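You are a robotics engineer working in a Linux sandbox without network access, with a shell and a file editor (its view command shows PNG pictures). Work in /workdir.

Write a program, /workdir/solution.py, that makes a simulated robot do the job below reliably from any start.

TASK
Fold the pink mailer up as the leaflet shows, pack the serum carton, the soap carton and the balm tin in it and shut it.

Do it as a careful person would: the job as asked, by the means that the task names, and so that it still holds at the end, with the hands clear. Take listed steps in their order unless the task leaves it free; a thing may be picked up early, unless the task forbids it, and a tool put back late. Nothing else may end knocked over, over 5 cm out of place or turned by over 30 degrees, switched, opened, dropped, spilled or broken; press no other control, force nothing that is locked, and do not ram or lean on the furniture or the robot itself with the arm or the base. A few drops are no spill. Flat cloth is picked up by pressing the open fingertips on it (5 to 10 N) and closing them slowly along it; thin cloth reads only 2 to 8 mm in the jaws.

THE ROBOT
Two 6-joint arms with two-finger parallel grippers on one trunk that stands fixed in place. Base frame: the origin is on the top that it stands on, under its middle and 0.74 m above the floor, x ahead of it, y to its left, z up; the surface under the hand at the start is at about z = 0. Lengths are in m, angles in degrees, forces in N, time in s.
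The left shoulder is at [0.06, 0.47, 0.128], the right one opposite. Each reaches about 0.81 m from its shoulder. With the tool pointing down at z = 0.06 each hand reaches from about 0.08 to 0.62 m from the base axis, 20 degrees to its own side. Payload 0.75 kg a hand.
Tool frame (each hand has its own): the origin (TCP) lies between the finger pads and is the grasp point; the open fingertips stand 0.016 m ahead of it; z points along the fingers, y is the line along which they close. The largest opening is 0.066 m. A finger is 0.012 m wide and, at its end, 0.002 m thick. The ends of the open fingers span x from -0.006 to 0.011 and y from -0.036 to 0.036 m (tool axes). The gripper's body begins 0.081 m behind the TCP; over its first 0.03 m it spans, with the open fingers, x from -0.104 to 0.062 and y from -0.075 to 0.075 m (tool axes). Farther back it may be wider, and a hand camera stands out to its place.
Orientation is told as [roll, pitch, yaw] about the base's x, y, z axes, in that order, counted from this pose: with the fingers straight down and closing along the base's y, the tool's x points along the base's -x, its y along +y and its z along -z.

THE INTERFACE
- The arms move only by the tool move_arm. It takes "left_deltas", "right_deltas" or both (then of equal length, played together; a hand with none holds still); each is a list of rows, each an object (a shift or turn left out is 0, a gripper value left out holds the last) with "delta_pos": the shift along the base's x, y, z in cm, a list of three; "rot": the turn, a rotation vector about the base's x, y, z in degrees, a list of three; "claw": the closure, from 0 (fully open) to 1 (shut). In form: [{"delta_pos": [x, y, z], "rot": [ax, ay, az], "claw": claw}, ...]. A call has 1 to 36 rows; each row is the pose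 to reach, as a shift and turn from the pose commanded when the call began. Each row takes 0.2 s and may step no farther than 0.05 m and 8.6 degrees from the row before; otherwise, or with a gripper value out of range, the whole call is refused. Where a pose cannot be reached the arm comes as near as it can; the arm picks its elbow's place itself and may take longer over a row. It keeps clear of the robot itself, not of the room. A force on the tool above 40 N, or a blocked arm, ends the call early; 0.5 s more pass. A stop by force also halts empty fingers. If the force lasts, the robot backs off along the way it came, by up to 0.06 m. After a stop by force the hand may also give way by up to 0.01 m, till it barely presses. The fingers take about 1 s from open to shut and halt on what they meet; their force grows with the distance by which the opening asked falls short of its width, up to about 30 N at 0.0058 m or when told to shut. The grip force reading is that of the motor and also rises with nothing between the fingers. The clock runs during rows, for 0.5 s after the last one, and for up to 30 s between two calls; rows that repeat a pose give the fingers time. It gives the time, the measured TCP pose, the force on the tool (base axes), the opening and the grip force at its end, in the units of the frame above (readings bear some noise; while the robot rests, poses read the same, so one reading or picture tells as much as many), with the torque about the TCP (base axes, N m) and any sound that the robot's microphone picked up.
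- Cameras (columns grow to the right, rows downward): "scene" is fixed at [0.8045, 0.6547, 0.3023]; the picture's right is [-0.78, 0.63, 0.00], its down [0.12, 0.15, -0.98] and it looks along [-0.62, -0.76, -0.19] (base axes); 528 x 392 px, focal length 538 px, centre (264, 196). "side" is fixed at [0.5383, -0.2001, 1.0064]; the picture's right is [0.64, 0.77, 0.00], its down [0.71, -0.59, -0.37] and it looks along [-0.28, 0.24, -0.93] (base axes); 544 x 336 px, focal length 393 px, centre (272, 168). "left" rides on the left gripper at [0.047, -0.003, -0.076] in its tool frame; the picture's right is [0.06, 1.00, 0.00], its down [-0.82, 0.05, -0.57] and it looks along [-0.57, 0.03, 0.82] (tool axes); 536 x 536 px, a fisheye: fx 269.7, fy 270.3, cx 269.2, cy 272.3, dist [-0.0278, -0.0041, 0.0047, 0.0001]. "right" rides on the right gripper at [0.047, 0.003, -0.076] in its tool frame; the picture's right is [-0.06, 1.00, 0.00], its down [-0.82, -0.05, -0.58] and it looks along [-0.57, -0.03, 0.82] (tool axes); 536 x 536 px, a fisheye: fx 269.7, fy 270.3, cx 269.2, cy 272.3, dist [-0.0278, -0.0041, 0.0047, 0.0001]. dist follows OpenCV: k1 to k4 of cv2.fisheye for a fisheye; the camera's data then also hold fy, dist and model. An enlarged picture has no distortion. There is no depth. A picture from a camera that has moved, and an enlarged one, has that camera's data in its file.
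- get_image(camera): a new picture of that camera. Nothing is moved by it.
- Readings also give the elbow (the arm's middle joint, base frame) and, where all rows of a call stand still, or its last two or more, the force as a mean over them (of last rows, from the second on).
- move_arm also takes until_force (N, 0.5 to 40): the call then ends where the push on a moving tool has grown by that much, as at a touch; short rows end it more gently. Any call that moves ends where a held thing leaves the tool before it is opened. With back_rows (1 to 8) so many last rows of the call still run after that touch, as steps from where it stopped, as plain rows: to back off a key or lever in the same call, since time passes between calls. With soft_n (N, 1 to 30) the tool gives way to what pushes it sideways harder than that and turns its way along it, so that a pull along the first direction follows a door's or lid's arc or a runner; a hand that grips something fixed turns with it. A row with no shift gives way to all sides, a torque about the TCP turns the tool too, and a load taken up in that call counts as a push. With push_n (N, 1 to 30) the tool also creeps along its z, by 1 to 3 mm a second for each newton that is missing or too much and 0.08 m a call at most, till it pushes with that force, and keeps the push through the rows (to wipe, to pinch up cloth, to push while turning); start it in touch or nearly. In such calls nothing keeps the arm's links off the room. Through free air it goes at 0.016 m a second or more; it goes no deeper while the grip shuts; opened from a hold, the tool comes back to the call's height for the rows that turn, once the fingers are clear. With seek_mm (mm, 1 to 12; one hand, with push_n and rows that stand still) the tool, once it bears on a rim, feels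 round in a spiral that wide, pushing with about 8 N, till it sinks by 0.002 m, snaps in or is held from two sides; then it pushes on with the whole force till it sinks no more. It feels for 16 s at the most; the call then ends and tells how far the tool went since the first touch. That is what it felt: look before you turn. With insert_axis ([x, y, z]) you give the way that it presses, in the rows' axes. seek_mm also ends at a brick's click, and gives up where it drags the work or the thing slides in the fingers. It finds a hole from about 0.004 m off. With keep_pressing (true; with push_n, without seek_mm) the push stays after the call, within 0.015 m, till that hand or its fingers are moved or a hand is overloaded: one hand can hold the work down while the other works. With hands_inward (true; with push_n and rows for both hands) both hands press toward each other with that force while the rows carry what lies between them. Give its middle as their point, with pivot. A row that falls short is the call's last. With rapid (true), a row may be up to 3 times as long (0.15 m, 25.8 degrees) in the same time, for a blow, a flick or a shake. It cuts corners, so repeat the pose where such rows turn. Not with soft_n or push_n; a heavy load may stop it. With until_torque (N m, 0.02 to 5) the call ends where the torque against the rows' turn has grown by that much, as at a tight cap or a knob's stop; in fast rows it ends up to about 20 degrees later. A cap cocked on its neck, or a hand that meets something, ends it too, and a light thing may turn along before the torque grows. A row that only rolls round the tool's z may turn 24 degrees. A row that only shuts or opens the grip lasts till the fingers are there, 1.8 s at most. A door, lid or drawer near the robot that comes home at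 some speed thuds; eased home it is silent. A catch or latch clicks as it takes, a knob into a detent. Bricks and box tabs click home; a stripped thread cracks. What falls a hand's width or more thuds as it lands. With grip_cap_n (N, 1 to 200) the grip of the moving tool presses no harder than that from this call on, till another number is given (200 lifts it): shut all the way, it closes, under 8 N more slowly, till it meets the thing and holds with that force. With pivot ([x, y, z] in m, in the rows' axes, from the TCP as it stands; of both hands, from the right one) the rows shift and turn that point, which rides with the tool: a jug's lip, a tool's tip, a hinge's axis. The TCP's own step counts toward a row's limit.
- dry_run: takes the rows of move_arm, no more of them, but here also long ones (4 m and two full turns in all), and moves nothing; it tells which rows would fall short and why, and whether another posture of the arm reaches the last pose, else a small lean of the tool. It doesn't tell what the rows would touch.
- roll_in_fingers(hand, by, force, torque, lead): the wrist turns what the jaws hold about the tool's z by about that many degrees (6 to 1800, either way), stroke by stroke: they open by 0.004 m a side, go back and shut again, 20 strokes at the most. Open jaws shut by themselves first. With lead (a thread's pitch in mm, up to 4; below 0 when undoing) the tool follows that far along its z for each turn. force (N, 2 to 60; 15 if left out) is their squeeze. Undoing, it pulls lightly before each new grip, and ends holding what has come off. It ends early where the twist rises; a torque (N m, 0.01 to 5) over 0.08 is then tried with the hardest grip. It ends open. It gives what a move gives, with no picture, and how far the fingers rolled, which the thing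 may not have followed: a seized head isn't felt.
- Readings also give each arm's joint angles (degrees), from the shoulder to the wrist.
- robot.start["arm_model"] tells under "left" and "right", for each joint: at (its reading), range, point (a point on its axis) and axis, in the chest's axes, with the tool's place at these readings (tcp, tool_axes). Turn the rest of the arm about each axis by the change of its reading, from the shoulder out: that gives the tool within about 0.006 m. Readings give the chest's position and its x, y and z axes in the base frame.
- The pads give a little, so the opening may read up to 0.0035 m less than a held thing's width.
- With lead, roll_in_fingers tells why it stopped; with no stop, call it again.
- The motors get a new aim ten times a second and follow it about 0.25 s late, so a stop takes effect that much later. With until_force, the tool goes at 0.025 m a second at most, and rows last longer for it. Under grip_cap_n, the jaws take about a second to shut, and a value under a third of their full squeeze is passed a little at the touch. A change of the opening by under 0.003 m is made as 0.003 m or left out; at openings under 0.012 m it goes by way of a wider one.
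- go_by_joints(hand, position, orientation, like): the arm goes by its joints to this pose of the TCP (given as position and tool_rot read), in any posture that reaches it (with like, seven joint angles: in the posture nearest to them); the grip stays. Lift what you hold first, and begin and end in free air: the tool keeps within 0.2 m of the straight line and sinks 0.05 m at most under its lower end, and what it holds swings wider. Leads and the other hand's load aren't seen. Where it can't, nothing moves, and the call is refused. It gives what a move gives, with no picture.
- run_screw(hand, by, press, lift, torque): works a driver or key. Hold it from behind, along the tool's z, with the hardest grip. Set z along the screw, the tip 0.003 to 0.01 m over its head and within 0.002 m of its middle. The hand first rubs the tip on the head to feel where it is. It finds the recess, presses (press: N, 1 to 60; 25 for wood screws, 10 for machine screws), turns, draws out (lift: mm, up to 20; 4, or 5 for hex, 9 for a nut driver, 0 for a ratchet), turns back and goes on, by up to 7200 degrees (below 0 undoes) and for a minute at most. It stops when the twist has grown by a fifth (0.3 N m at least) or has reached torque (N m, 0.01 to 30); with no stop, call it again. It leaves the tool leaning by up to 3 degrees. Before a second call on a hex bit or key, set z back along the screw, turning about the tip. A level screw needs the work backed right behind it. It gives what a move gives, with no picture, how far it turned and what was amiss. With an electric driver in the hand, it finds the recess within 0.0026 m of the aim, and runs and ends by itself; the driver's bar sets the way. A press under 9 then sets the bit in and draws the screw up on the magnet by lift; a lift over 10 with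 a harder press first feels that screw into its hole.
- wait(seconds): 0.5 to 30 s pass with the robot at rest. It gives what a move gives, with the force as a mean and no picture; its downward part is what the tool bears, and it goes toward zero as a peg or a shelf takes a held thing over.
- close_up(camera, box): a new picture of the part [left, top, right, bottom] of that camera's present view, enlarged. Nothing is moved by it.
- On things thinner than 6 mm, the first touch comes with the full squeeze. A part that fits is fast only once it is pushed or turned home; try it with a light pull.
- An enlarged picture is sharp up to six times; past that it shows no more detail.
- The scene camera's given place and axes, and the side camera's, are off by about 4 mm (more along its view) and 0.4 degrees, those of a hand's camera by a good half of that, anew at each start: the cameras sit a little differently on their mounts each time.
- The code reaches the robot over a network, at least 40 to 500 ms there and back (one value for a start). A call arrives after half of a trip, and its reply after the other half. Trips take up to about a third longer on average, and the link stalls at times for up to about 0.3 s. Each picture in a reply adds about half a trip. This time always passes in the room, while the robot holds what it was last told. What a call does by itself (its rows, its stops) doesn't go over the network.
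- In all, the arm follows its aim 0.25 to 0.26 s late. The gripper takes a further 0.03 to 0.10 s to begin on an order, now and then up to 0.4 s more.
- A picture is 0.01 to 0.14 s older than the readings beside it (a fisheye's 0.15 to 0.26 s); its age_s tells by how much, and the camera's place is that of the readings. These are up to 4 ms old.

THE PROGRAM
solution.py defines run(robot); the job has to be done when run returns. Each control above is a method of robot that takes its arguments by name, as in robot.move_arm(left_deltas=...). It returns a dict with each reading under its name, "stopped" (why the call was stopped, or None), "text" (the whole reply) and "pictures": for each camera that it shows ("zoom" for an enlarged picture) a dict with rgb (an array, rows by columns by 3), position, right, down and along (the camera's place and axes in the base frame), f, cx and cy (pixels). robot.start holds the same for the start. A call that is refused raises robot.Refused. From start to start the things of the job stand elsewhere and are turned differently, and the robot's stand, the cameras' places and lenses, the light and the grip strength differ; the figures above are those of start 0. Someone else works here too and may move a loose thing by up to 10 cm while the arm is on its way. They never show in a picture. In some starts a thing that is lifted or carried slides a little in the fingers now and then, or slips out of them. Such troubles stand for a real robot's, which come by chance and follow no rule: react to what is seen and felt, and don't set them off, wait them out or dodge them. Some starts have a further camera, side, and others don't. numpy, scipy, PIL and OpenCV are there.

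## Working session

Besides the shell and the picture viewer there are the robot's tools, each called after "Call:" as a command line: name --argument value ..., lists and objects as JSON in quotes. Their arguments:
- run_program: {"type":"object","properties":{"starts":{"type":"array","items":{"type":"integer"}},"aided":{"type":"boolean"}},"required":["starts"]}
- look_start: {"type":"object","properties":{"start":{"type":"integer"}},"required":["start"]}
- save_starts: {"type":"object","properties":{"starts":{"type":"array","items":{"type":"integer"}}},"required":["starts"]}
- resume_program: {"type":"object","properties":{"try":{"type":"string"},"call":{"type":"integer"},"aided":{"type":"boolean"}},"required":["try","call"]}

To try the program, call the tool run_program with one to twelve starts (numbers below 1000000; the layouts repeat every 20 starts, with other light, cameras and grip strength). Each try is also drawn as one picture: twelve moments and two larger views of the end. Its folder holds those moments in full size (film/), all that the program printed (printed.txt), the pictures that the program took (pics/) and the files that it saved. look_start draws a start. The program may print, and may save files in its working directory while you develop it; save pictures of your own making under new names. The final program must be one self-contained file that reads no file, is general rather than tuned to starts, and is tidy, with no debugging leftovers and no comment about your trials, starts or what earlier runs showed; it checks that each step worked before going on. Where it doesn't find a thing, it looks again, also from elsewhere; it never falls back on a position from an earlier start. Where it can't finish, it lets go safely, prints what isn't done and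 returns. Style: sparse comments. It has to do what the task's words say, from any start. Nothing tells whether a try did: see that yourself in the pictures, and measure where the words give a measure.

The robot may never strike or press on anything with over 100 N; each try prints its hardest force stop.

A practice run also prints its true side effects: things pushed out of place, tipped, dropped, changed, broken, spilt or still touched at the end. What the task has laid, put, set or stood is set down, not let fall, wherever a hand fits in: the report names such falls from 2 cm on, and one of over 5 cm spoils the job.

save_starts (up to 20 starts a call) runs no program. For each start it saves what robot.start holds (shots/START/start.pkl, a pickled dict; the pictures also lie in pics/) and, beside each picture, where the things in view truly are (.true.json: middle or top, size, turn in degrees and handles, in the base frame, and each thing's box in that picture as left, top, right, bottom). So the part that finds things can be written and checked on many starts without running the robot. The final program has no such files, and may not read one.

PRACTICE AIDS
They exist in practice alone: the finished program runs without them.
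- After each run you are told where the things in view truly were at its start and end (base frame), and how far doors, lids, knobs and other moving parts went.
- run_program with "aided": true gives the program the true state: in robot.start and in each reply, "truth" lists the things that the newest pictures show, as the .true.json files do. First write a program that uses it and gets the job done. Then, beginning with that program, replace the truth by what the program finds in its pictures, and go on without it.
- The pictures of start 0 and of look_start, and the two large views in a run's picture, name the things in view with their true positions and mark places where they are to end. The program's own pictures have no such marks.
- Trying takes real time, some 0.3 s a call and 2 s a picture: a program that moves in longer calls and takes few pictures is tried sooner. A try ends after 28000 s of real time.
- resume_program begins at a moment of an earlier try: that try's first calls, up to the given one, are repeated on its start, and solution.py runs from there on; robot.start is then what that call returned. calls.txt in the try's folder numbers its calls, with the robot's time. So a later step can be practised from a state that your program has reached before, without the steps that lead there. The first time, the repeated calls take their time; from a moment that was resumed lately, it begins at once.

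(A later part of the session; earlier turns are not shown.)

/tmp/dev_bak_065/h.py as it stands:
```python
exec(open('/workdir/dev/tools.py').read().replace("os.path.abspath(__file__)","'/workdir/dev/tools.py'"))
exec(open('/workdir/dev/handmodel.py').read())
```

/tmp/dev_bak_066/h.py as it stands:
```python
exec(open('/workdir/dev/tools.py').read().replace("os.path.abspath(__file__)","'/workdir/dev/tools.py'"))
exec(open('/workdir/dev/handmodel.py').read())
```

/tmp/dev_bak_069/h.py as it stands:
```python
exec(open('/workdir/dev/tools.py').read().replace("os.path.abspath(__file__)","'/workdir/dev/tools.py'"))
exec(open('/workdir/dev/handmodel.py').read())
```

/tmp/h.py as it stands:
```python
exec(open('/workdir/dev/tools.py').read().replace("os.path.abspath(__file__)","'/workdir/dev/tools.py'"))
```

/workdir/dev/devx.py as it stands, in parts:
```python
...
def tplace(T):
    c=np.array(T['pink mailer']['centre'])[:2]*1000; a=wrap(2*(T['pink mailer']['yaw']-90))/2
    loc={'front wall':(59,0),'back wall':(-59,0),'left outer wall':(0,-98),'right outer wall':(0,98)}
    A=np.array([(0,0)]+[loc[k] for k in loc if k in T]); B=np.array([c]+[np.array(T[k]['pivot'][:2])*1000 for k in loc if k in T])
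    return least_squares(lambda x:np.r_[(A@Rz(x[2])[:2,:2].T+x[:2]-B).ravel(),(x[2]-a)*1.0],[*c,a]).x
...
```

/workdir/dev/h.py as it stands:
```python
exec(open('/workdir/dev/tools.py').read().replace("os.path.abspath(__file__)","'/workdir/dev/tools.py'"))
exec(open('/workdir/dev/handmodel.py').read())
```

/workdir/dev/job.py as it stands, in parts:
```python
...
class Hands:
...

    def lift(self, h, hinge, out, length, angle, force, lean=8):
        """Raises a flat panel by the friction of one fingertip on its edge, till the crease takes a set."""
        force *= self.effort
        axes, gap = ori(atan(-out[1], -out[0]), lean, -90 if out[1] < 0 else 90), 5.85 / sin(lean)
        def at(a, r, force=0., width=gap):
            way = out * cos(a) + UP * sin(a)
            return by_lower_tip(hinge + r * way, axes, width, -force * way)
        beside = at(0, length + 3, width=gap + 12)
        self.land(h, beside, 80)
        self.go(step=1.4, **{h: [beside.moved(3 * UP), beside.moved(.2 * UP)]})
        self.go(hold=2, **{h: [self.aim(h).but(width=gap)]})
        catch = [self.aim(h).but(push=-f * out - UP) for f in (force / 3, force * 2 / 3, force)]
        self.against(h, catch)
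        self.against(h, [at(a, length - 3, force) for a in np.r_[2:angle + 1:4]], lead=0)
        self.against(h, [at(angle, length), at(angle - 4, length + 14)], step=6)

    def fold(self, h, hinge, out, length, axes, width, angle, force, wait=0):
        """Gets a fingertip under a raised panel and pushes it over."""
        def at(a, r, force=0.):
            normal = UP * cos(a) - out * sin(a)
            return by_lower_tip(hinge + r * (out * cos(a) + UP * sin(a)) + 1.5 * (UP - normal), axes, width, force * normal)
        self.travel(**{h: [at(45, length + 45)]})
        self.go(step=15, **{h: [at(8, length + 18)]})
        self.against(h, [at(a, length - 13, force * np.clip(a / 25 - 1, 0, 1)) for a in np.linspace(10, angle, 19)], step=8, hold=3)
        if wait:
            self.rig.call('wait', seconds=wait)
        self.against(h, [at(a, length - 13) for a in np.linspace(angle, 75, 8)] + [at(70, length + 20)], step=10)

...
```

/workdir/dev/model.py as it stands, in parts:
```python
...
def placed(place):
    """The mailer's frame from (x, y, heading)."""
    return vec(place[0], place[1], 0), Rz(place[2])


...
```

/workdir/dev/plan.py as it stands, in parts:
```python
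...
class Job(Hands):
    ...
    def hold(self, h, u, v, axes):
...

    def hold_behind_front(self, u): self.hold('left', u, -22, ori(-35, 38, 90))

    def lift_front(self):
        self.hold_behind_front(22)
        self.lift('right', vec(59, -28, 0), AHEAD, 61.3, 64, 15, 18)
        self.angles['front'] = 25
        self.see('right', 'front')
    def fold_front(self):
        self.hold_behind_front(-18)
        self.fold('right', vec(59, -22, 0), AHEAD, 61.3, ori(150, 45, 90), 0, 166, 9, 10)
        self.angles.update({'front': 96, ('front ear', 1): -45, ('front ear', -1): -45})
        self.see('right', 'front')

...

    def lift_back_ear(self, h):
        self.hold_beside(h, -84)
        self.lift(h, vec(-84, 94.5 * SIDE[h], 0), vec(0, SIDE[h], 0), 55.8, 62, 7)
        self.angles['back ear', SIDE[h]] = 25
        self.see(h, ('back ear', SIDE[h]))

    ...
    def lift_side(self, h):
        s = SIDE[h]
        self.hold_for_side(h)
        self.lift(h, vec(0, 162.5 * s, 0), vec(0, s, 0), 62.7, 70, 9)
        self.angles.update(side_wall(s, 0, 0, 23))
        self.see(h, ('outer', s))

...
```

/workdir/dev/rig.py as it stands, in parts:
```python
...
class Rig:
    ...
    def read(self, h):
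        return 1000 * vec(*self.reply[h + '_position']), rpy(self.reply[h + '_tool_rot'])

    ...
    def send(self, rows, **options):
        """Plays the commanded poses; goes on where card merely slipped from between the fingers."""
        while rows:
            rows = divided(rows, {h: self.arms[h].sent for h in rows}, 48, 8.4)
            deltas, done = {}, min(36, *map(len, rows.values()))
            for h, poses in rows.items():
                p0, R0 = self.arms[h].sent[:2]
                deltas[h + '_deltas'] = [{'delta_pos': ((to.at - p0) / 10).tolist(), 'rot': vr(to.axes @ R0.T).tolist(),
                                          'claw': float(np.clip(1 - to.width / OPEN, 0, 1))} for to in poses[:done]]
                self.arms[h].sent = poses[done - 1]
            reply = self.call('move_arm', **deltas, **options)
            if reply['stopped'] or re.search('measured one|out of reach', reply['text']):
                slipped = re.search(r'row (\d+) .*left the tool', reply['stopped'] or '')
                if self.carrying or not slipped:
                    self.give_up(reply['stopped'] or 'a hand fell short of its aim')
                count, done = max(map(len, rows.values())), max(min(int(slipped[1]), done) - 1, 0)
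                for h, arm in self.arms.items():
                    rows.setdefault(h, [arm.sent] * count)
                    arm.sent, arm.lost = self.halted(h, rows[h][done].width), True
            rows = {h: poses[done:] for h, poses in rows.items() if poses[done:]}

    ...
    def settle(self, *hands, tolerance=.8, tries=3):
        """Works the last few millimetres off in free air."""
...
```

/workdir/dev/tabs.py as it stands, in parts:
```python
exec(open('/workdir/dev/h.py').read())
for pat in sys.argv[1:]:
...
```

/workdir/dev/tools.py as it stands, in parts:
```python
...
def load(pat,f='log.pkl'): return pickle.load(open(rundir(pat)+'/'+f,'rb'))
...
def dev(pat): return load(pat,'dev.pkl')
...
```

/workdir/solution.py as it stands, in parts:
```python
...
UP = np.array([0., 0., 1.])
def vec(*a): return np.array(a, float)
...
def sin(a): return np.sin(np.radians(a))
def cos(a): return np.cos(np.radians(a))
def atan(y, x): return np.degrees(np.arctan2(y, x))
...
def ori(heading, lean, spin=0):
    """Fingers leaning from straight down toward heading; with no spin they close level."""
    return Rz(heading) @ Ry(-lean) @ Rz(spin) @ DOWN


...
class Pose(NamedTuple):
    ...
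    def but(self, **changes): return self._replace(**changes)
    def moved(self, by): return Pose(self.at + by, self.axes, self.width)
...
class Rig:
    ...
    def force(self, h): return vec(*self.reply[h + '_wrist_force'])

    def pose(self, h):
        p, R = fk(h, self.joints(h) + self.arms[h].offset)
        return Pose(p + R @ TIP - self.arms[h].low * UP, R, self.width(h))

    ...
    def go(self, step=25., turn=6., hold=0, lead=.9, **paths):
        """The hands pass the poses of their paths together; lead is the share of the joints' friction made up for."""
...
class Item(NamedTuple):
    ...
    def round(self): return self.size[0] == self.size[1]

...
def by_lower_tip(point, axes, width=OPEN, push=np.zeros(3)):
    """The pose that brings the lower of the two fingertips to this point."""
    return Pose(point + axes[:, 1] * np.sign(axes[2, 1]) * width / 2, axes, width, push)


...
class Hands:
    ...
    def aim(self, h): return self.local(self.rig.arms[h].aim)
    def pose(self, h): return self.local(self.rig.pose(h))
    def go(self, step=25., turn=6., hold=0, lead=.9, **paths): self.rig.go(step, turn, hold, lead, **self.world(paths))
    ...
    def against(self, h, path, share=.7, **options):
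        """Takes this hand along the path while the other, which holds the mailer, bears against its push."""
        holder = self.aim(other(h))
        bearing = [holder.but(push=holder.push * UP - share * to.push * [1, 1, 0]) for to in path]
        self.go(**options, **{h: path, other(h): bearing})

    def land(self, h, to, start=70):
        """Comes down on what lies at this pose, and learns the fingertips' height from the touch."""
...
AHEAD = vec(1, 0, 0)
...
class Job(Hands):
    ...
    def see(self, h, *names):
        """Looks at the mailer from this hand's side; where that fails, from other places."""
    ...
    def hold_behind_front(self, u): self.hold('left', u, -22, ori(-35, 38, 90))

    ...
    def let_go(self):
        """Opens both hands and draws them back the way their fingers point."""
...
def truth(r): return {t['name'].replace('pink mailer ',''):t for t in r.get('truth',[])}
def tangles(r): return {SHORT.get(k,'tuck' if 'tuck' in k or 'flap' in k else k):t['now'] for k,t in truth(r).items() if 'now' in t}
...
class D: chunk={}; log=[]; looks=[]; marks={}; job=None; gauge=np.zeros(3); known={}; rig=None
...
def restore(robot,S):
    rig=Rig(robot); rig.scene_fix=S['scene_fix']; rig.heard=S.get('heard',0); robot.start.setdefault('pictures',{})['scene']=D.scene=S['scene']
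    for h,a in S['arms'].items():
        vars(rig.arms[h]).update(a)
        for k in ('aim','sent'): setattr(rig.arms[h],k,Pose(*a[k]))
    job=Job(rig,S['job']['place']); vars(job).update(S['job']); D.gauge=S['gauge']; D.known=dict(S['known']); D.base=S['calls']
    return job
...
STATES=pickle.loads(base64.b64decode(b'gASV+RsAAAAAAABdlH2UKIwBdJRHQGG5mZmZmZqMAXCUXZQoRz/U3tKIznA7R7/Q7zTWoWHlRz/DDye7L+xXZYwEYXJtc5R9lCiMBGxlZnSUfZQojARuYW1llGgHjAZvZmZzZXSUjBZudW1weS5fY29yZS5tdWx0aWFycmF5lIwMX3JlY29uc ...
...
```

```bash
cd /workdir; cat > /tmp/exp1.py <<'E'

def exp_lift(job, force, lean, top=30, dstep=4, lead=0, v=-28, waits=2, inset=3, up=0.):
    self=job; h='right'; hinge=vec(59,v,0); out=AHEAD; length=61.3
    axes = ori(atan(-out[1], -out[0]), lean, 90); gap=min(5.85 / sin(lean),52)
    def at(a, r, force=0., width=gap):
        way = out * cos(a) + UP * sin(a)
        return by_lower_tip(hinge + r * way, axes, width, -force * way+(up*UP if force else 0))
    beside = at(0, length + 3, width=gap + 12)
    self.land(h, beside, 30)
    self.go(step=1.4, **{h: [beside.moved(3 * UP), beside.moved(.2 * UP)]})
    self.go(hold=2, **{h: [self.aim(h).but(width=gap)]})
    catch = [self.aim(h).but(push=-f * out - UP) for f in (force / 3, force * 2 / 3, force)]
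    self.against(h, catch)
    def state():
        P=self.pose(h); tip=P.at-P.axes[:,1]*np.sign(P.axes[2,1])*P.width/2; a=tangles(self.rig.reply).get('front',np.nan)
        rel=tip-[59,0,1.5]
        return 'a%.1f t%.1f r%.1f F%s'%(a,rel[2]*cos(a)-rel[0]*sin(a),rel[0]*cos(a)+rel[2]*sin(a),self.rig.force(h).round())
    S=[state()]
    self.against(h, [at(a, length - inset, force) for a in np.r_[2:top + 1:dstep]], lead=lead)
    S.append(state())
    for _ in range(waits):
        self.go(hold=7,**{h:[self.aim(h)]}); S.append(state())
    print('force',force,'lean',lean,'step',dstep,'lead',lead,'up',up,' | '.join(S),flush=True)
    self.against(h, [at(top, length), at(top, length + 14)], step=6)

def exp_run(robot,configs):
    D.chunk={}; D.base=0; D.step='exp'; D.known.update(truth(robot.start))
    job=D.job=restore(robot,min(STATES,key=lambda S:abs(S.get('t',0)-robot.start['t'])+1000*abs(vec(*S.get('p',[0,0,0]))-robot.start['right_position']).sum()))
    for c in configs:
        try:
            job.hold_behind_front(-18)
            exp_lift(job,**c); job.see('right')
        except Stuck as e:
            print(c,'STUCK',e); job.let_go(); job.see('right')
    pickle.dump(dict(log=D.log,looks=D.looks,marks=D.marks,base=D.base,gauge=D.gauge),open('dev.pkl','wb'))
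E
./mk '' '070_start79' lift_front; cat /tmp/exp1.py >> solution.py; cat >> solution.py <<'E'
def run(robot): exp_run(robot,[dict(force=f,lean=l) for l in (8,18) for f in (5,8,11,15)])
E
```

```text
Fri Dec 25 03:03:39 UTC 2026/workdir/runs/070_start79 resume at call 72
```

Call:
resume_program --try "070_start79" --call 72 --aided true

```text
start 79: the program ran to its end; ended at 391 s after 140 calls; force stops 0; side effects: mailer is still touched; picture: runs/072_start79/film.png
truly, at the start (base frame, m): pink mailer middle [0.279, -0.087, 0.002], turned 123.0 degrees; serum carton middle [0.194, 0.22, 0.024], turned 90.0 degrees; pink mailer inside top [0.276, -0.089, 0.003], turned 123.0 degrees; soap carton middle [0.264, 0.22, 0.02], turned 83.0 degrees; balm tin middle [0.338, 0.209, 0.02], turned 87.0 degrees; pink mailer front wall middle [0.353, -0.038, 0.002], turned to 0.0 degrees (shut 90.0, open 0.0); pink mailer left front ear middle [0.419, -0.14, 0.002], turned to -0.0 degrees (shut 90.0, open 0.0); pink mailer left outer wall middle [0.35, -0.195, 0.002], turned to -0.0 degrees (shut 90.0, open 0.0); pink mailer left wall top middle [0.368, -0.223, 0.002], turned to 0.0 degrees (shut 90.0, open 0.0); pink mailer back wall middle [0.204, -0.137, 0.002], turned to -0.0 degrees (shut 90.0, open 0.0); pink mailer right front ear middle [0.286, 0.062, 0.002], turned to -0.0 degrees (shut 90.0, open 0.0); pink mailer left back ear middle [0.272, -0.237, 0.002], turned to 0.0 degrees (shut 90.0, open 0.0); pink mailer left inner wall middle [0.387, -0.251, 0.002], turned to 0.0 degrees (shut 90.0, open 0.0); pink mailer right outer wall middle [0.208, 0.021, 0.002], turned to -0.0 degrees (shut 90.0, open 0.0); pink mailer right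 wall top middle [0.189, 0.049, 0.002], turned to 0.0 degrees (shut 90.0, open 0.0); pink mailer right back ear middle [0.139, -0.035, 0.002], turned to 0.0 degrees (shut 90.0, open 0.0)
truly, at the end (base frame, m): pink mailer middle [0.282, -0.134, 0.002], turned 94.0 degrees; serum carton middle [0.194, 0.22, 0.024], turned 90.0 degrees; pink mailer inside top [0.278, -0.134, 0.003], turned 94.0 degrees; soap carton middle [0.264, 0.22, 0.02], turned 83.0 degrees; balm tin middle [0.338, 0.209, 0.02], turned 87.0 degrees; pink mailer back wall middle [0.193, -0.14, 0.002], turned to 0.0 degrees (shut 90.0, open 0.0); pink mailer front wall middle [0.369, -0.128, 0.013], turned to 21.3 degrees (shut 90.0, open 0.0); pink mailer left outer wall middle [0.291, -0.263, 0.002], turned to 0.1 degrees (shut 90.0, open 0.0); pink mailer left back ear middle [0.202, -0.261, 0.002], turned to 0.1 degrees (shut 90.0, open 0.0); pink mailer right outer wall middle [0.274, -0.005, 0.002], turned to 0.0 degrees (shut 90.0, open 0.0); pink mailer right back ear middle [0.186, -0.019, 0.002], turned to 0.1 degrees (shut 90.0, open 0.0); pink mailer left wall top middle [0.293, -0.296, 0.002], turned to 0.2 degrees (shut 90.0, open 0.0); pink mailer left front ear middle [0.376, -0.249, 0.012], turned to 0.0 degrees (shut 90.0, open 0.0); pink mailer lid middle [0.105, -0.146, 0.002], turned to -0.0 degrees (shut 90.0, open 0.0); pink mailer right front ear middle [0.36, -0.007, 0.012], turned to 0.0 degrees (shut 90.0, open 0.0); pink mailer right wall top middle [0.271, 0.029, 0.002], turned to 0.3 degrees (shut 90.0, open 0.0)
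truly, parts that move: pink mailer front wall turns from 90 (shut) to 0 (open) degrees: 0 at the start, 0 to 43.1 on the way, 21.3 at the end; pink mailer left front ear turns from 90 (shut) to 0 (open) degrees: -0 at the start, -0 to -0 on the way, 0 at the end; pink mailer left outer wall turns from 90 (shut) to 0 (open) degrees: -0 at the start, -0 to 0.1 on the way, 0.1 at the end; pink mailer left wall top turns from 90 (shut) to 0 (open) degrees: 0 at the start, 0 to 0.3 on the way, 0.2 at the end; pink mailer back wall turns from 90 (shut) to 0 (open) degrees: -0 at the start, -0 to -0 on the way, 0 at the end; pink mailer right front ear turns from 90 (shut) to 0 (open) degrees: -0 at the start, -0 to 0.1 on the way, 0 at the end; pink mailer left back ear turns from 90 (shut) to 0 (open) degrees: 0 at the start, 0 to 0.1 on the way, 0.1 at the end; pink mailer left inner wall turns from 90 (shut) to 0 (open) degrees: 0 at the start, 0 to 0 on the way, -0 at the end
force 5 lean 8 step 4 lead 0 up 0.0 a0.0 t-1.0 r59.8 F[4. 0. 3.] | a0.0 t16.7 r43.7 F[ 2.  2. -1.] | a0.0 t20.4 r40.5 F[ 3.  2. -1.] | a0.0 t20.5 r40.2 F[ 3.  2. -1.]
force 8 lean 8 step 4 lead 0 up 0.0 a0.0 t-1.6 r59.7 F[9. 3. 8.] | a0.1 t13.7 r36.8 F[ 2.  2. -2.] | a0.1 t15.5 r33.2 F[ 2.  2. -0.] | a0.1 t15.7 r33.0 F[ 2.  1. -0.]
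force 11 lean 8 step 4 lead 0 up 0.0 a0.1 t-1.6 r59.8 F[10.  2.  8.] | a17.5 t-0.8 r58.3 F[16.  5. -2.] | a23.1 t-0.9 r58.2 F[16.  5.  0.] | a23.4 t-0.9 r58.2 F[16.  4.  1.]
force 15 lean 8 step 4 lead 0 up 0.0 a7.4 t-9.0 r57.4 F[12. -2.  9.] | a23.7 t-7.7 r55.0 F[18.  6.  2.] | a29.1 t-7.2 r54.6 F[18.  4.  3.] | a29.7 t-7.1 r54.4 F[17.  4.  3.]
force 5 lean 18 step 4 lead 0 up 0.0 a5.6 t-7.0 r57.4 F[6. 2. 4.] | a26.0 t-6.5 r54.0 F[ 8.  4. -1.] | a30.1 t-5.9 r53.6 F[ 8.  4. -1.] | a30.5 t-5.9 r53.5 F[ 8.  4. -1.]
force 8 lean 18 step 4 lead 0 up 0.0 a5.8 t-7.4 r57.5 F[6. 0. 6.] | a24.4 t-7.0 r54.2 F[10.  4.  1.] | a28.8 t-6.4 r53.4 F[12.  4. -0.] | a29.1 t-6.5 r53.3 F[11.  3.  0.]
force 11 lean 18 step 4 lead 0 up 0.0 a6.1 t-7.4 r57.0 F[10.  2.  4.] | a29.7 t-10.1 r47.5 F[ 9.  2. -0.] | a34.2 t-9.7 r45.2 F[10.  2. -1.] | a34.8 t-9.5 r44.8 F[ 9.  2. -1.]
force 15 lean 18 step 4 lead 0 up 0.0 a6.4 t-7.9 r56.8 F[14.  1.  8.] | a35.0 t-11.4 r41.7 F[11.  3.  3.] | a42.7 t-11.4 r32.2 F[ 6. -0. -0.] | a43.1 t-11.3 r32.1 F[ 7. -0. -0.]
```

```bash
cd /workdir; cat > /tmp/c2.py <<'E'
exec(open('/workdir/dev/h.py').read())
for f in sorted(glob.glob('/workdir/runs/06[79]_start*')+glob.glob('/workdir/runs/070*')):
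    d=pickle.load(open(f+'/dev.pkl','rb')); out={}
    for i,e in enumerate(d['log'],d['base']+1):
        r=e['reply']; st=[x for x,_ in e['stack']]
        if e['name']!='move_arm' or 'lift' not in st or 'against' not in st: continue
        n=max(v for k,v in e['args'].items() if 'deltas' in k); A=tangles(r)
        if n<10: continue
        stage=st[st.index('lift')-1]
        if stage=='lift_back_ear': continue
        h='right' if stage=='lift_front' or e['aim']['right'][0][2]>e['aim']['left'][0][2] and 0 else None
        if stage=='lift_front': val='%.0f'%A.get('front',np.nan)
        else: val='%.0f/%.0f'%(A.get(('inner',1),np.nan),A.get(('inner',-1),np.nan))
        out.setdefault(stage,[]).append(val+('S'+r['stopped'].split()[3] if r.get('stopped') else ''))
    print(f[-11:],out)
E
python3 /tmp/c2.py
```

```text
067_start60 {'lift_front': ['50'], 'lift_side': ['63/nan', '100/52']}
067_start61 {'lift_front': ['46'], 'lift_side': ['62/nan', '99/1', '99/49']}
067_start62 {'lift_front': ['50'], 'lift_side': ['60/nan', '100/47']}
067_start63 {'lift_front': ['0', '1S6', '62'], 'lift_side': ['59/nan', '100/56']}
067_start64 {'lift_front': ['1', '60'], 'lift_side': ['58/nan', '101/54']}
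067_start65 {'lift_front': ['0S7', '49'], 'lift_side': ['63/nan', '104/57']}
067_start66 {'lift_front': ['48'], 'lift_side': ['60/nan', '105/50']}
067_start67 {'lift_front': ['49'], 'lift_side': ['65/nan', '100/61']}
069_start68 {'lift_front': ['0', '0S7', '0S8', '1S6', '0S5', '1S6']}
069_start69 {'lift_front': ['48'], 'lift_side': ['64/nan', '86/55']}
069_start70 {'lift_front': ['9', '67'], 'lift_side': ['63/nan', '94/-0', '94/47']}
069_start71 {'lift_front': ['0S9', '0S11', '6', '63'], 'lift_side': ['62/nan', '88/-0', '87/46']}
069_start72 {'lift_front': ['0S8', '7', '66'], 'lift_side': ['65/nan', '92/52']}
069_start73 {'lift_front': ['0S8', '1S7', '1S5', '61'], 'lift_side': ['63/nan', '93/1', '93/50']}
069_start74 {'lift_front': ['10', '67'], 'lift_side': ['64/nan', '92/56']}
069_start75 {'lift_front': ['0S10', '1S6', '10', '70'], 'lift_side': ['64/nan']}
069_start76 {'lift_front': ['46'], 'lift_side': ['61/nan', '93/48']}
069_start77 {'lift_front': ['46'], 'lift_side': ['61/nan', '92/50']}
069_start78 {'lift_front': ['10', '67'], 'lift_side': ['64/nan', '86/51']}
069_start79 {'lift_front': ['0S8', '1S7', '59'], 'lift_side': ['63/nan', '92/55']}
070_start68 {'lift_front': ['4', '62']}
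070_start71 {'lift_front': ['0', '3', '62']}
070_start72 {'lift_front': ['0', '0', '4', '62']}
070_start73 {'lift_front': ['0S8', '4', '62']}
070_start75 {'lift_front': ['0', '0', '4', '64']}
070_start79 {'lift_front': ['0', '0S8', '0', '1S10', '5', '61']}
```

```bash
cd /workdir; ./mk '' '070_start79' lift_front; cat /tmp/exp1.py >> solution.py; cat >> solution.py <<'E'
def run(robot): exp_run(robot,[dict(force=f,lean=l,top=22,waits=1) for rep in range(2) for l in (8,18) for f in (8,11,15,19)])
E
```

```text
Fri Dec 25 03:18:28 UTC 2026/workdir/runs/070_start79 resume at call 72
```

Call:
resume_program --try "070_start79" --call 72 --aided true

```text
start 79: the program ran to its end; ended at 589 s after 256 calls; force stops 0; side effects: mailer is still touched; picture: runs/073_start79/film.png
truly, at the start (base frame, m): pink mailer middle [0.279, -0.087, 0.002], turned 123.0 degrees; serum carton middle [0.194, 0.22, 0.024], turned 90.0 degrees; pink mailer inside top [0.276, -0.089, 0.003], turned 123.0 degrees; soap carton middle [0.264, 0.22, 0.02], turned 83.0 degrees; balm tin middle [0.338, 0.209, 0.02], turned 87.0 degrees; pink mailer front wall middle [0.353, -0.038, 0.002], turned to 0.0 degrees (shut 90.0, open 0.0); pink mailer left front ear middle [0.419, -0.14, 0.002], turned to -0.0 degrees (shut 90.0, open 0.0); pink mailer left outer wall middle [0.35, -0.195, 0.002], turned to -0.0 degrees (shut 90.0, open 0.0); pink mailer left wall top middle [0.368, -0.223, 0.002], turned to 0.0 degrees (shut 90.0, open 0.0); pink mailer back wall middle [0.204, -0.137, 0.002], turned to -0.0 degrees (shut 90.0, open 0.0); pink mailer right front ear middle [0.286, 0.062, 0.002], turned to -0.0 degrees (shut 90.0, open 0.0); pink mailer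 left back ear middle [0.272, -0.237, 0.002], turned to 0.0 degrees (shut 90.0, open 0.0); pink mailer left inner wall middle [0.387, -0.251, 0.002], turned to 0.0 degrees (shut 90.0, open 0.0); pink mailer right outer wall middle [0.208, 0.021, 0.002], turned to -0.0 degrees (shut 90.0, open 0.0); pink mailer right wall top middle [0.189, 0.049, 0.002], turned to 0.0 degrees (shut 90.0, open 0.0); pink mailer right back ear middle [0.139, -0.035, 0.002], turned to 0.0 degrees (shut 90.0, open 0.0)
truly, at the end (base frame, m): pink mailer middle [0.281, -0.134, 0.002], turned 93.0 degrees; serum carton middle [0.194, 0.22, 0.024], turned 90.0 degrees; pink mailer inside top [0.277, -0.134, 0.003], turned 93.0 degrees; soap carton middle [0.264, 0.22, 0.02], turned 83.0 degrees; balm tin middle [0.338, 0.209, 0.02], turned 87.0 degrees; pink mailer back wall middle [0.192, -0.138, 0.002], turned to 0.0 degrees (shut 90.0, open 0.0); pink mailer front wall middle [0.368, -0.13, 0.013], turned to 22.3 degrees (shut 90.0, open 0.0); pink mailer left outer wall middle [0.287, -0.263, 0.002], turned to 0.5 degrees (shut 90.0, open 0.0); pink mailer left back ear middle [0.198, -0.259, 0.002], turned to 0.4 degrees (shut 90.0, open 0.0); pink mailer right outer wall middle [0.275, -0.005, 0.002], turned to 0.3 degrees (shut 90.0, open 0.0); pink mailer right back ear middle [0.188, -0.017, 0.002], turned to 0.1 degrees (shut 90.0, open 0.0); pink mailer left front ear middle [0.372, -0.251, 0.013], turned to -0.0 degrees (shut 90.0, open 0.0); pink mailer left wall top middle [0.288, -0.297, 0.002], turned to 0.0 degrees (shut 90.0, open 0.0); pink mailer lid middle [0.104, -0.142, 0.002], turned to -0.0 degrees (shut 90.0, open 0.0); pink mailer right front ear middle [0.362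, -0.009, 0.013], turned to 0.1 degrees (shut 90.0, open 0.0); pink mailer right wall top middle [0.274, 0.029, 0.002], turned to 0.1 degrees (shut 90.0, open 0.0)
truly, parts that move: pink mailer front wall turns from 90 (shut) to 0 (open) degrees: 0 at the start, 0 to 49.5 on the way, 22.3 at the end; pink mailer left front ear turns from 90 (shut) to 0 (open) degrees: -0 at the start, -0 to -0 on the way, -0 at the end; pink mailer left outer wall turns from 90 (shut) to 0 (open) degrees: -0 at the start, -0 to 0.6 on the way, 0.5 at the end; pink mailer left wall top turns from 90 (shut) to 0 (open) degrees: 0 at the start, 0 to 0.3 on the way, 0 at the end; pink mailer back wall turns from 90 (shut) to 0 (open) degrees: -0 at the start, -0 to 0.2 on the way, 0 at the end; pink mailer right front ear turns from 90 (shut) to 0 (open) degrees: -0 at the start, -0 to 0.1 on the way, 0.1 at the end; pink mailer left back ear turns from 90 (shut) to 0 (open) degrees: 0 at the start, 0 to 0.5 on the way, 0.4 at the end; pink mailer left inner wall turns from 90 (shut) to 0 (open) degrees: 0 at the start, 0 to 0 on the way, -0 at the end
force 8 lean 8 step 4 lead 0 up 0.0 a0.0 t-1.5 r59.8 F[ 8. -0.  7.] | a11.2 t-1.3 r59.3 F[13.  6. -3.] | a0.0 t14.9 r38.3 F[ 2.  2. -1.]
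force 11 lean 8 step 4 lead 0 up 0.0 a0.0 t-1.5 r59.7 F[10.  1.  8.] | a11.1 t-1.1 r59.1 F[17.  6. -3.] | a15.3 t-1.1 r59.1 F[14.  4. -2.]
force 15 lean 8 step 4 lead 0 up 0.0 a0.4 t-1.8 r59.7 F[15. -1. 11.] | a10.0 t-1.4 r57.9 F[19.  5. -1.] | a14.6 t-1.2 r58.1 F[18.  3. -0.]
force 19 lean 8 step 4 lead 0 up 0.0 a1.0 t-2.7 r59.4 F[18. -0. 12.] | a9.4 t-2.3 r56.8 F[24.  4.  0.] | a13.6 t-1.9 r56.2 F[22.  2. -0.]
force 8 lean 18 step 4 lead 0 up 0.0 a0.9 t-2.1 r60.2 F[9. 2. 2.] | a12.3 t-1.7 r59.8 F[13.  4. -2.] | a16.3 t-1.7 r59.4 F[15.  4. -2.]
force 11 lean 18 step 4 lead 0 up 0.0 a2.7 t-4.2 r59.7 F[12.  2.  8.] | a13.8 t-3.8 r58.9 F[16.  6. -1.] | a18.4 t-3.9 r58.5 F[17.  3. -1.]
force 15 lean 18 step 4 lead 0 up 0.0 a3.7 t-5.4 r59.2 F[15. -0. 11.] | a12.9 t-5.4 r57.3 F[18.  4. -0.] | a18.5 t-6.4 r55.7 F[19.  3.  1.]
force 19 lean 18 step 4 lead 0 up 0.0 a4.0 t-5.3 r59.1 F[20.  0.  9.] | a20.9 t-12.4 r49.4 F[18.  2.  1.] | a41.6 t-14.6 r29.3 F[ 9. -1. -2.]
force 8 lean 8 step 4 lead 0 up 0.0 a12.0 t-13.5 r56.6 F[ 5. -2.  7.] | a25.5 t-13.4 r49.5 F[8. 2. 0.] | a29.6 t-12.8 r48.5 F[ 5. -0. -1.]
force 11 lean 8 step 4 lead 0 up 0.0 a13.1 t-14.8 r55.1 F[ 9. -1. 10.] | a26.7 t-13.2 r49.4 F[10.  3.  1.] | a30.5 t-13.0 r47.4 F[9. 0. 1.]
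force 15 lean 8 step 4 lead 0 up 0.0 a13.4 t-14.4 r53.4 F[10. -0. 10.] | a25.6 t-12.2 r50.4 F[14.  4.  3.] | a32.6 t-14.2 r45.5 F[11. -0.  2.]
force 19 lean 8 step 4 lead 0 up 0.0 a13.4 t-14.9 r54.3 F[15. -1. 11.] | a35.7 t-19.1 r39.9 F[10.  1.  0.] | a49.5 t-18.3 r23.8 F[ 6. -1.  1.]
force 8 lean 18 step 4 lead 0 up 0.0 a7.4 t-7.8 r56.7 F[9. 2. 3.] | a30.0 t-13.5 r42.4 F[ 4.  1. -1.] | a32.6 t-12.8 r41.8 F[ 6.  3. -0.]
force 11 lean 18 step 4 lead 0 up 0.0 a6.9 t-7.9 r56.8 F[10. -1.  7.] | a24.7 t-12.5 r47.1 F[9. 3. 1.] | a32.8 t-12.3 r42.3 F[ 9.  2. -0.]
force 15 lean 18 step 4 lead 0 up 0.0 a7.1 t-8.0 r56.4 F[15.  0.  4.] | a28.4 t-13.5 r43.0 F[12.  2.  2.] | a40.1 t-14.1 r29.9 F[ 6.  1. -1.]
force 19 lean 18 step 4 lead 0 up 0.0 a6.7 t-8.5 r56.0 F[21. -0.  9.] | a44.3 t-13.8 r23.7 F[5. 0. 1.] | a46.0 t-12.6 r21.8 F[ 6.  1. -1.]
```

```bash
cd /workdir; python3 - <<'E'
exec(open('/workdir/dev/h.py').read())
for run in ('069_start68','069_start79','070_start79'):
  d=dev(run)
  for i,e in enumerate(d['log'],d['base']+1):
    r=e['reply']; st=[f for f,_ in e['stack']]
    if e['name']!='move_arm' or 'lift_front' not in st or 'against' not in st: continue
    p,R=placed(e['place']); T=truth(r)
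    print(run,i,'L',R.T@(e['pose']['left'][0]-p),(R.T@vec(*r['left_wrist_force'])).round(),'R',R.T@(e['pose']['right'][0]-p),(R.T@vec(*r['right_wrist_force'])).round(),'M',tplace(T)+d['gauge']-e['place'] if 'pink mailer' in T else '',tangles(r).get('front'),r.get('stopped') or '')
print(r['text'][:100])
E
```

```text
069_start68 87 L [-18.5 -22.5   3.4] [-12.  -0.  24.] R [ 97.3 -28.4   4.3] [17.  1.  3.] M [-0.1  0.6 -0.1] -0.0 
069_start68 88 L [-17.7 -22.4   3.8] [-5. -2. 23.] R [ 46.9 -26.9  32. ] [ 2.  2. -0.] M [ 0.5  0.8 -0.1] 0.0 
069_start68 89 L [-17.8 -22.5   4. ] [-0. -2. 25.] R [ 75.6 -28.4  70.8] [-2. -2. -1.] M [ 0.5  0.8 -0.1] 0.0 
069_start68 101 L [-18.3 -22.2   3.4] [-12.  -6.  23.] R [ 96.7 -26.8   3.7] [16. -1.  6.] M [-0.3  0.9 -0.1] -0.0 
069_start68 102 L [-18.7 -21.9   4.7] [-2.  1.  4.] R [ 93.7 -28.7  13.1] [-0. -0.  0.] M [-4.1  0.1 -0.8] 0.0 stopped in row 7 (left hand): the force on the tool passed its limit at 40 N (the readings are from after the stop); the commanded pose is now the measured one
069_start68 128 L [-18.  -22.9   3.1] [-11.  -0.  24.] R [ 97.3 -28.7   3.4] [16. -2.  9.] M [-0.2  1.  -0.2] -0.0 
069_start68 129 L [-17.3 -22.8   4.3] [-0.  0.  3.] R [ 92.6 -31.   10.2] [-2. -2.  0.] M [-5.2  0.2 -1.3] 0.5 stopped in row 8 (left hand): the force on the tool passed its limit at 40 N (the readings are from after the stop); the commanded pose is now the measured one
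069_start68 156 L [-18.6 -20.4   2.9] [-14.  -1.  25.] R [ 96.9 -29.2   3.4] [18. -0.  7.] M [ 0.   1.2 -0.2] 0.0 
069_start68 157 L [-17.4 -20.1   4.3] [-0. -0.  1.] R [ 94.  -30.2   5.3] [-1. -1.  0.] M [-5.2  0.6 -1.1] 1.3 stopped in row 6 (left hand): the force on the tool passed its limit at 40 N (the readings are from after the stop); the commanded pose is now the measured one
069_start68 202 L [-16.2 -24.4   3. ] [-13.   1.  23.] R [ 97.  -27.2   3.6] [16. -2.  6.] M [-0.2  0.6 -0. ] -0.0 
069_start68 203 L [-11.3 -23.3   4.6] [-0. -0.  2.] R [ 94.5 -26.7   3.7] [1. 1. 1.] M [-5.2  0.4 -0.8] 0.4 stopped in row 5 (left hand): the force on the tool passed its limit at 40 N (the readings are from after the stop); the commanded pose is now the measured one
069_start68 230 L [-12.  -20.7   3.5] [-12.  -6.  23.] R [ 96.3 -27.6   3. ] [19. -2. 10.] M [-1.3  1.  -0.3] 0.1 
069_start68 231 L [ -2.2 -17.8   3.9] [-3.  2.  7.] R [ 88.4 -31.7   4.2] [-1. -2.  0.] M [-10.1   0.4  -1.9] 0.8 stopped in row 6 (left hand): the force on the tool passed its limit at 40 N (the readings are from after the stop); the commanded pose is now the measured one
069_start79 89 L [-19.  -20.6   3.4] [-11.  -5.  23.] R [ 97.  -27.3   2.9] [13. -1.  8.] M [-1.7 -0.6 -0. ] 0.0 
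069_start79 90 L [-20.3 -22.    4.7] [-1. -1.  4.] R [ 89.1 -27.9  13.8] [-2. -2. -0.] M [-5.3 -2.4 -1.2] 0.0 stopped in row 8 (left hand): the force on the tool passed its limit at 40 N (the readings are from after the stop); the commanded pose is now the measured one
069_start79 116 L [-18.1 -20.7   3. ] [-13.   1.  24.] R [ 96.9 -29.7   2.6] [15.  1. 10.] M [-1.7 -1.   0.1] 0.0 
069_start79 117 L [-18.1 -22.2   4.4] [ 1. -1.  3.] R [ 95.2 -30.8   7.4] [-1.  1.  1.] M [-5.5 -1.8 -0.9] 0.9 stopped in row 7 (left hand): the force on the tool passed its limit at 40 N (the readings are from after the stop); the commanded pose is now the measured one
069_start79 144 L [-18.1 -21.8   3.1] [-14.   1.  23.] R [ 96.6 -28.5   3.1] [17. -0. 11.] M [-2.  -0.8  0.1] 0.8 
069_start79 145 L [-19.  -23.4   3.4] [-7. -1. 25.] R [ 58.3 -34.3  32.2] [6. 1. 1.] M [-5.  -2.6 -1.2] 59.1 
069_start79 146 L [-18.9 -24.3   3.5] [-0. -4. 24.] R [ 74.2 -26.8  64.1] [-1. -2. -0.] M [-5.  -2.6 -1.2] 27.2 
070_start79 88 L [ 20.3 -22.4   2.9] [-11.   2.  28.] R [108.4 -28.2   3.5] [14. -2.  4.] M [-1.7 -0.7  0.1] 0.0 
070_start79 89 L [ 20.3 -23.    3.2] [-6.  1. 27.] R [ 58.4 -23.4  31.3] [ 3.  2. -0.] M [-1.7 -0.7  0.1] 0.0 
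070_start79 90 L [ 20.3 -23.9   3.4] [-0. -2. 30.] R [ 85.6 -26.7  69.3] [-3. -1. -1.] M [-1.7 -0.7  0.1] 0.0 
070_start79 102 L [ 20.4 -22.3   2.9] [-11.  -3.  30.] R [108.6 -29.3   3.1] [17. -0.  9.] M [-1.9 -0.7  0.1] 0.0 
070_start79 103 L [ 20.9 -23.9   4.4] [ 1. -4.  2.] R [101.7 -29.4   8.7] [-1. -2. -1.] M [-3.1 -1.5 -0.2] 0.5 stopped in row 8 (left hand): the force on the tool passed its limit at 40 N (the readings are from after the stop); the commanded pose is now the measured one
070_start79 130 L [ 21.  -20.4   2.9] [-16.   5.  28.] R [108.3 -28.6   3.3] [18.  1.  8.] M [-1.8 -1.1  0.2] 0.0 
070_start79 131 L [ 20.6 -21.6   3.1] [-6.  1. 32.] R [ 56.7 -25.1  28.2] [ 2.  2. -1.] M [-2.4 -1.3 -0.1] 0.1 
070_start79 132 L [ 20.4 -22.5   3.4] [ 0. -5. 28.] R [ 85.8 -27.7  68.4] [-1.  0. -0.] M [-2.4 -1.3 -0.1] 0.1 
070_start79 144 L [ 21.4 -20.    2.8] [-15.   2.  31.] R [109.1 -28.6   3.3] [17. -0.  8.] M [-1.4 -0.8  0.2] 0.0 
070_start79 145 L [ 22.7 -21.8   4.3] [ 2. -2.  4.] R [ 90.3 -30.8  13.4] [-1. -1. -0.] M [-1.8 -0.8 -0.3] 0.8 stopped in row 10 (left hand): the force on the tool passed its limit at 40 N (the readings are from after the stop); the commanded pose is now the measured one
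070_start79 172 L [ 21.8 -21.2   2.8] [-17.   1.  28.] R [108.5 -28.3   3.3] [17. -0.  7.] M [-1.5 -0.7  0.1] 0.0 
070_start79 173 L [ 21.8 -22.4   3.1] [-7.  1. 30.] R [ 55.5 -24.2  26.2] [ 3.  2. -1.] M [-1.5 -0.9 -0. ] 4.7 
070_start79 174 L [ 22.  -23.4   3.4] [-0. -3. 30.] R [ 87.6 -26.1  68.5] [-3. -1. -0.] M [-1.5 -0.9 -0. ] 4.7 
070_start79 186 L [ 22.2 -21.2   2.7] [-16.   5.  28.] R [107.2 -29.3   3.4] [20.  1. 11.] M [-1.6 -0.7  0.2] 4.6 
070_start79 187 L [ 21.8 -22.3   3. ] [-7.  0. 29.] R [ 61.1 -29.4  21.8] [ 9.  5. -4.] M [-1.6 -0.7  0.2] 61.1 
070_start79 188 L [ 22.  -23.1   3.4] [-1. -2. 29.] R [ 86.1 -29.3  62.4] [-2. -1. -1.] M [-1.4 -0.9 -0.1] 28.6 
2.32 times; it has an f, cx and cy of its own
```

```bash
cd /workdir; python3 - <<'E'
s=open('dev/job.py').read()
a=s.index("    def lift(self"); b=s.index("    def fold(self")
new='''    def lift(self, h, hinge, out, length, force, *angles):
        """Raises a flat panel by the friction of one fingertip on its edge, till the crease takes a set."""
        force *= self.effort
        axes, gap = ori(atan(-out[1], -out[0]), 8, -90 if out[1] < 0 else 90), 42
        def at(a, r, force=0., width=gap):
            way = out * cos(a) + UP * sin(a)
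            return by_lower_tip(hinge + r * way, axes, width, -force * way)
        beside = at(0, length + 3, width=gap + 12)
        self.land(h, beside, 80)
        for angle in angles:
            last = angle == angles[-1]
            self.go(step=1.4, **{h: [beside.moved(3 * UP), beside.moved(.2 * UP)]})
            self.go(hold=2, **{h: [self.aim(h).but(width=gap)]})
            self.against(h, [self.aim(h).but(push=-f * out - UP) for f in (force / 3, force * 2 / 3, force)])
            self.against(h, [at(a, length - 3, force) for a in np.r_[2:angle + 1:4]], lead=0, hold=0 if last else 12)
            self.against(h, [at(angle, length), at(angle - 4, length + 14)], step=6)
            if not last:
                self.go(step=8, **{h: [beside.moved(8 * out + 14 * UP), beside.moved(3 * UP)]})
                self.rig.settle(h, tries=2)

'''
s=s[:a]+new+s[b:]
open('dev/job.py','w').write(s)
s=open('dev/plan.py').read()
s=s.replace('''    def hold_behind_front(self, u): self.hold('left', u, -22, ori(-35, 38, 90))

    def lift_front(self):
        self.hold_behind_front(22)
        self.lift('right', vec(59, -28, 0), AHEAD, 61.3, 64, 15, 18)
''','''    def hold_behind_front(self): self.hold('left', -18, -22, ori(-35, 38, 90))

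    def lift_front(self):
        """The first, small lift leaves a gap under the edge, so that the finger gets under it for the second."""
        self.hold_behind_front()
        self.lift('right', vec(59, -28, 0), AHEAD, 61.3, 11, 30, 58)
''').replace("self.hold_behind_front(-18)","self.hold_behind_front()")
s=s.replace("55.8, 62, 7)","55.8, 7, 62)").replace("62.7, 70, 9)","62.7, 9, 70)")
open('dev/plan.py','w').write(s)
E
grep -n "self.lift(" dev/plan.py; ./mk 'last="lift_front"'; python3 dev/sim.py 2>&1 | grep -E "clear|dry|Error|Stuck"
```

```text
101:        self.lift('right', vec(59, -28, 0), AHEAD, 61.3, 11, 30, 58)
116:        self.lift(h, vec(-84, 94.5 * SIDE[h], 0), vec(0, SIDE[h], 0), 55.8, 7, 62)
149:        self.lift(h, vec(0, 162.5 * s, 0), vec(0, s, 0), 62.7, 9, 70)
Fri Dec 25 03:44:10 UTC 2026
dry ok 23 calls 45 s
```

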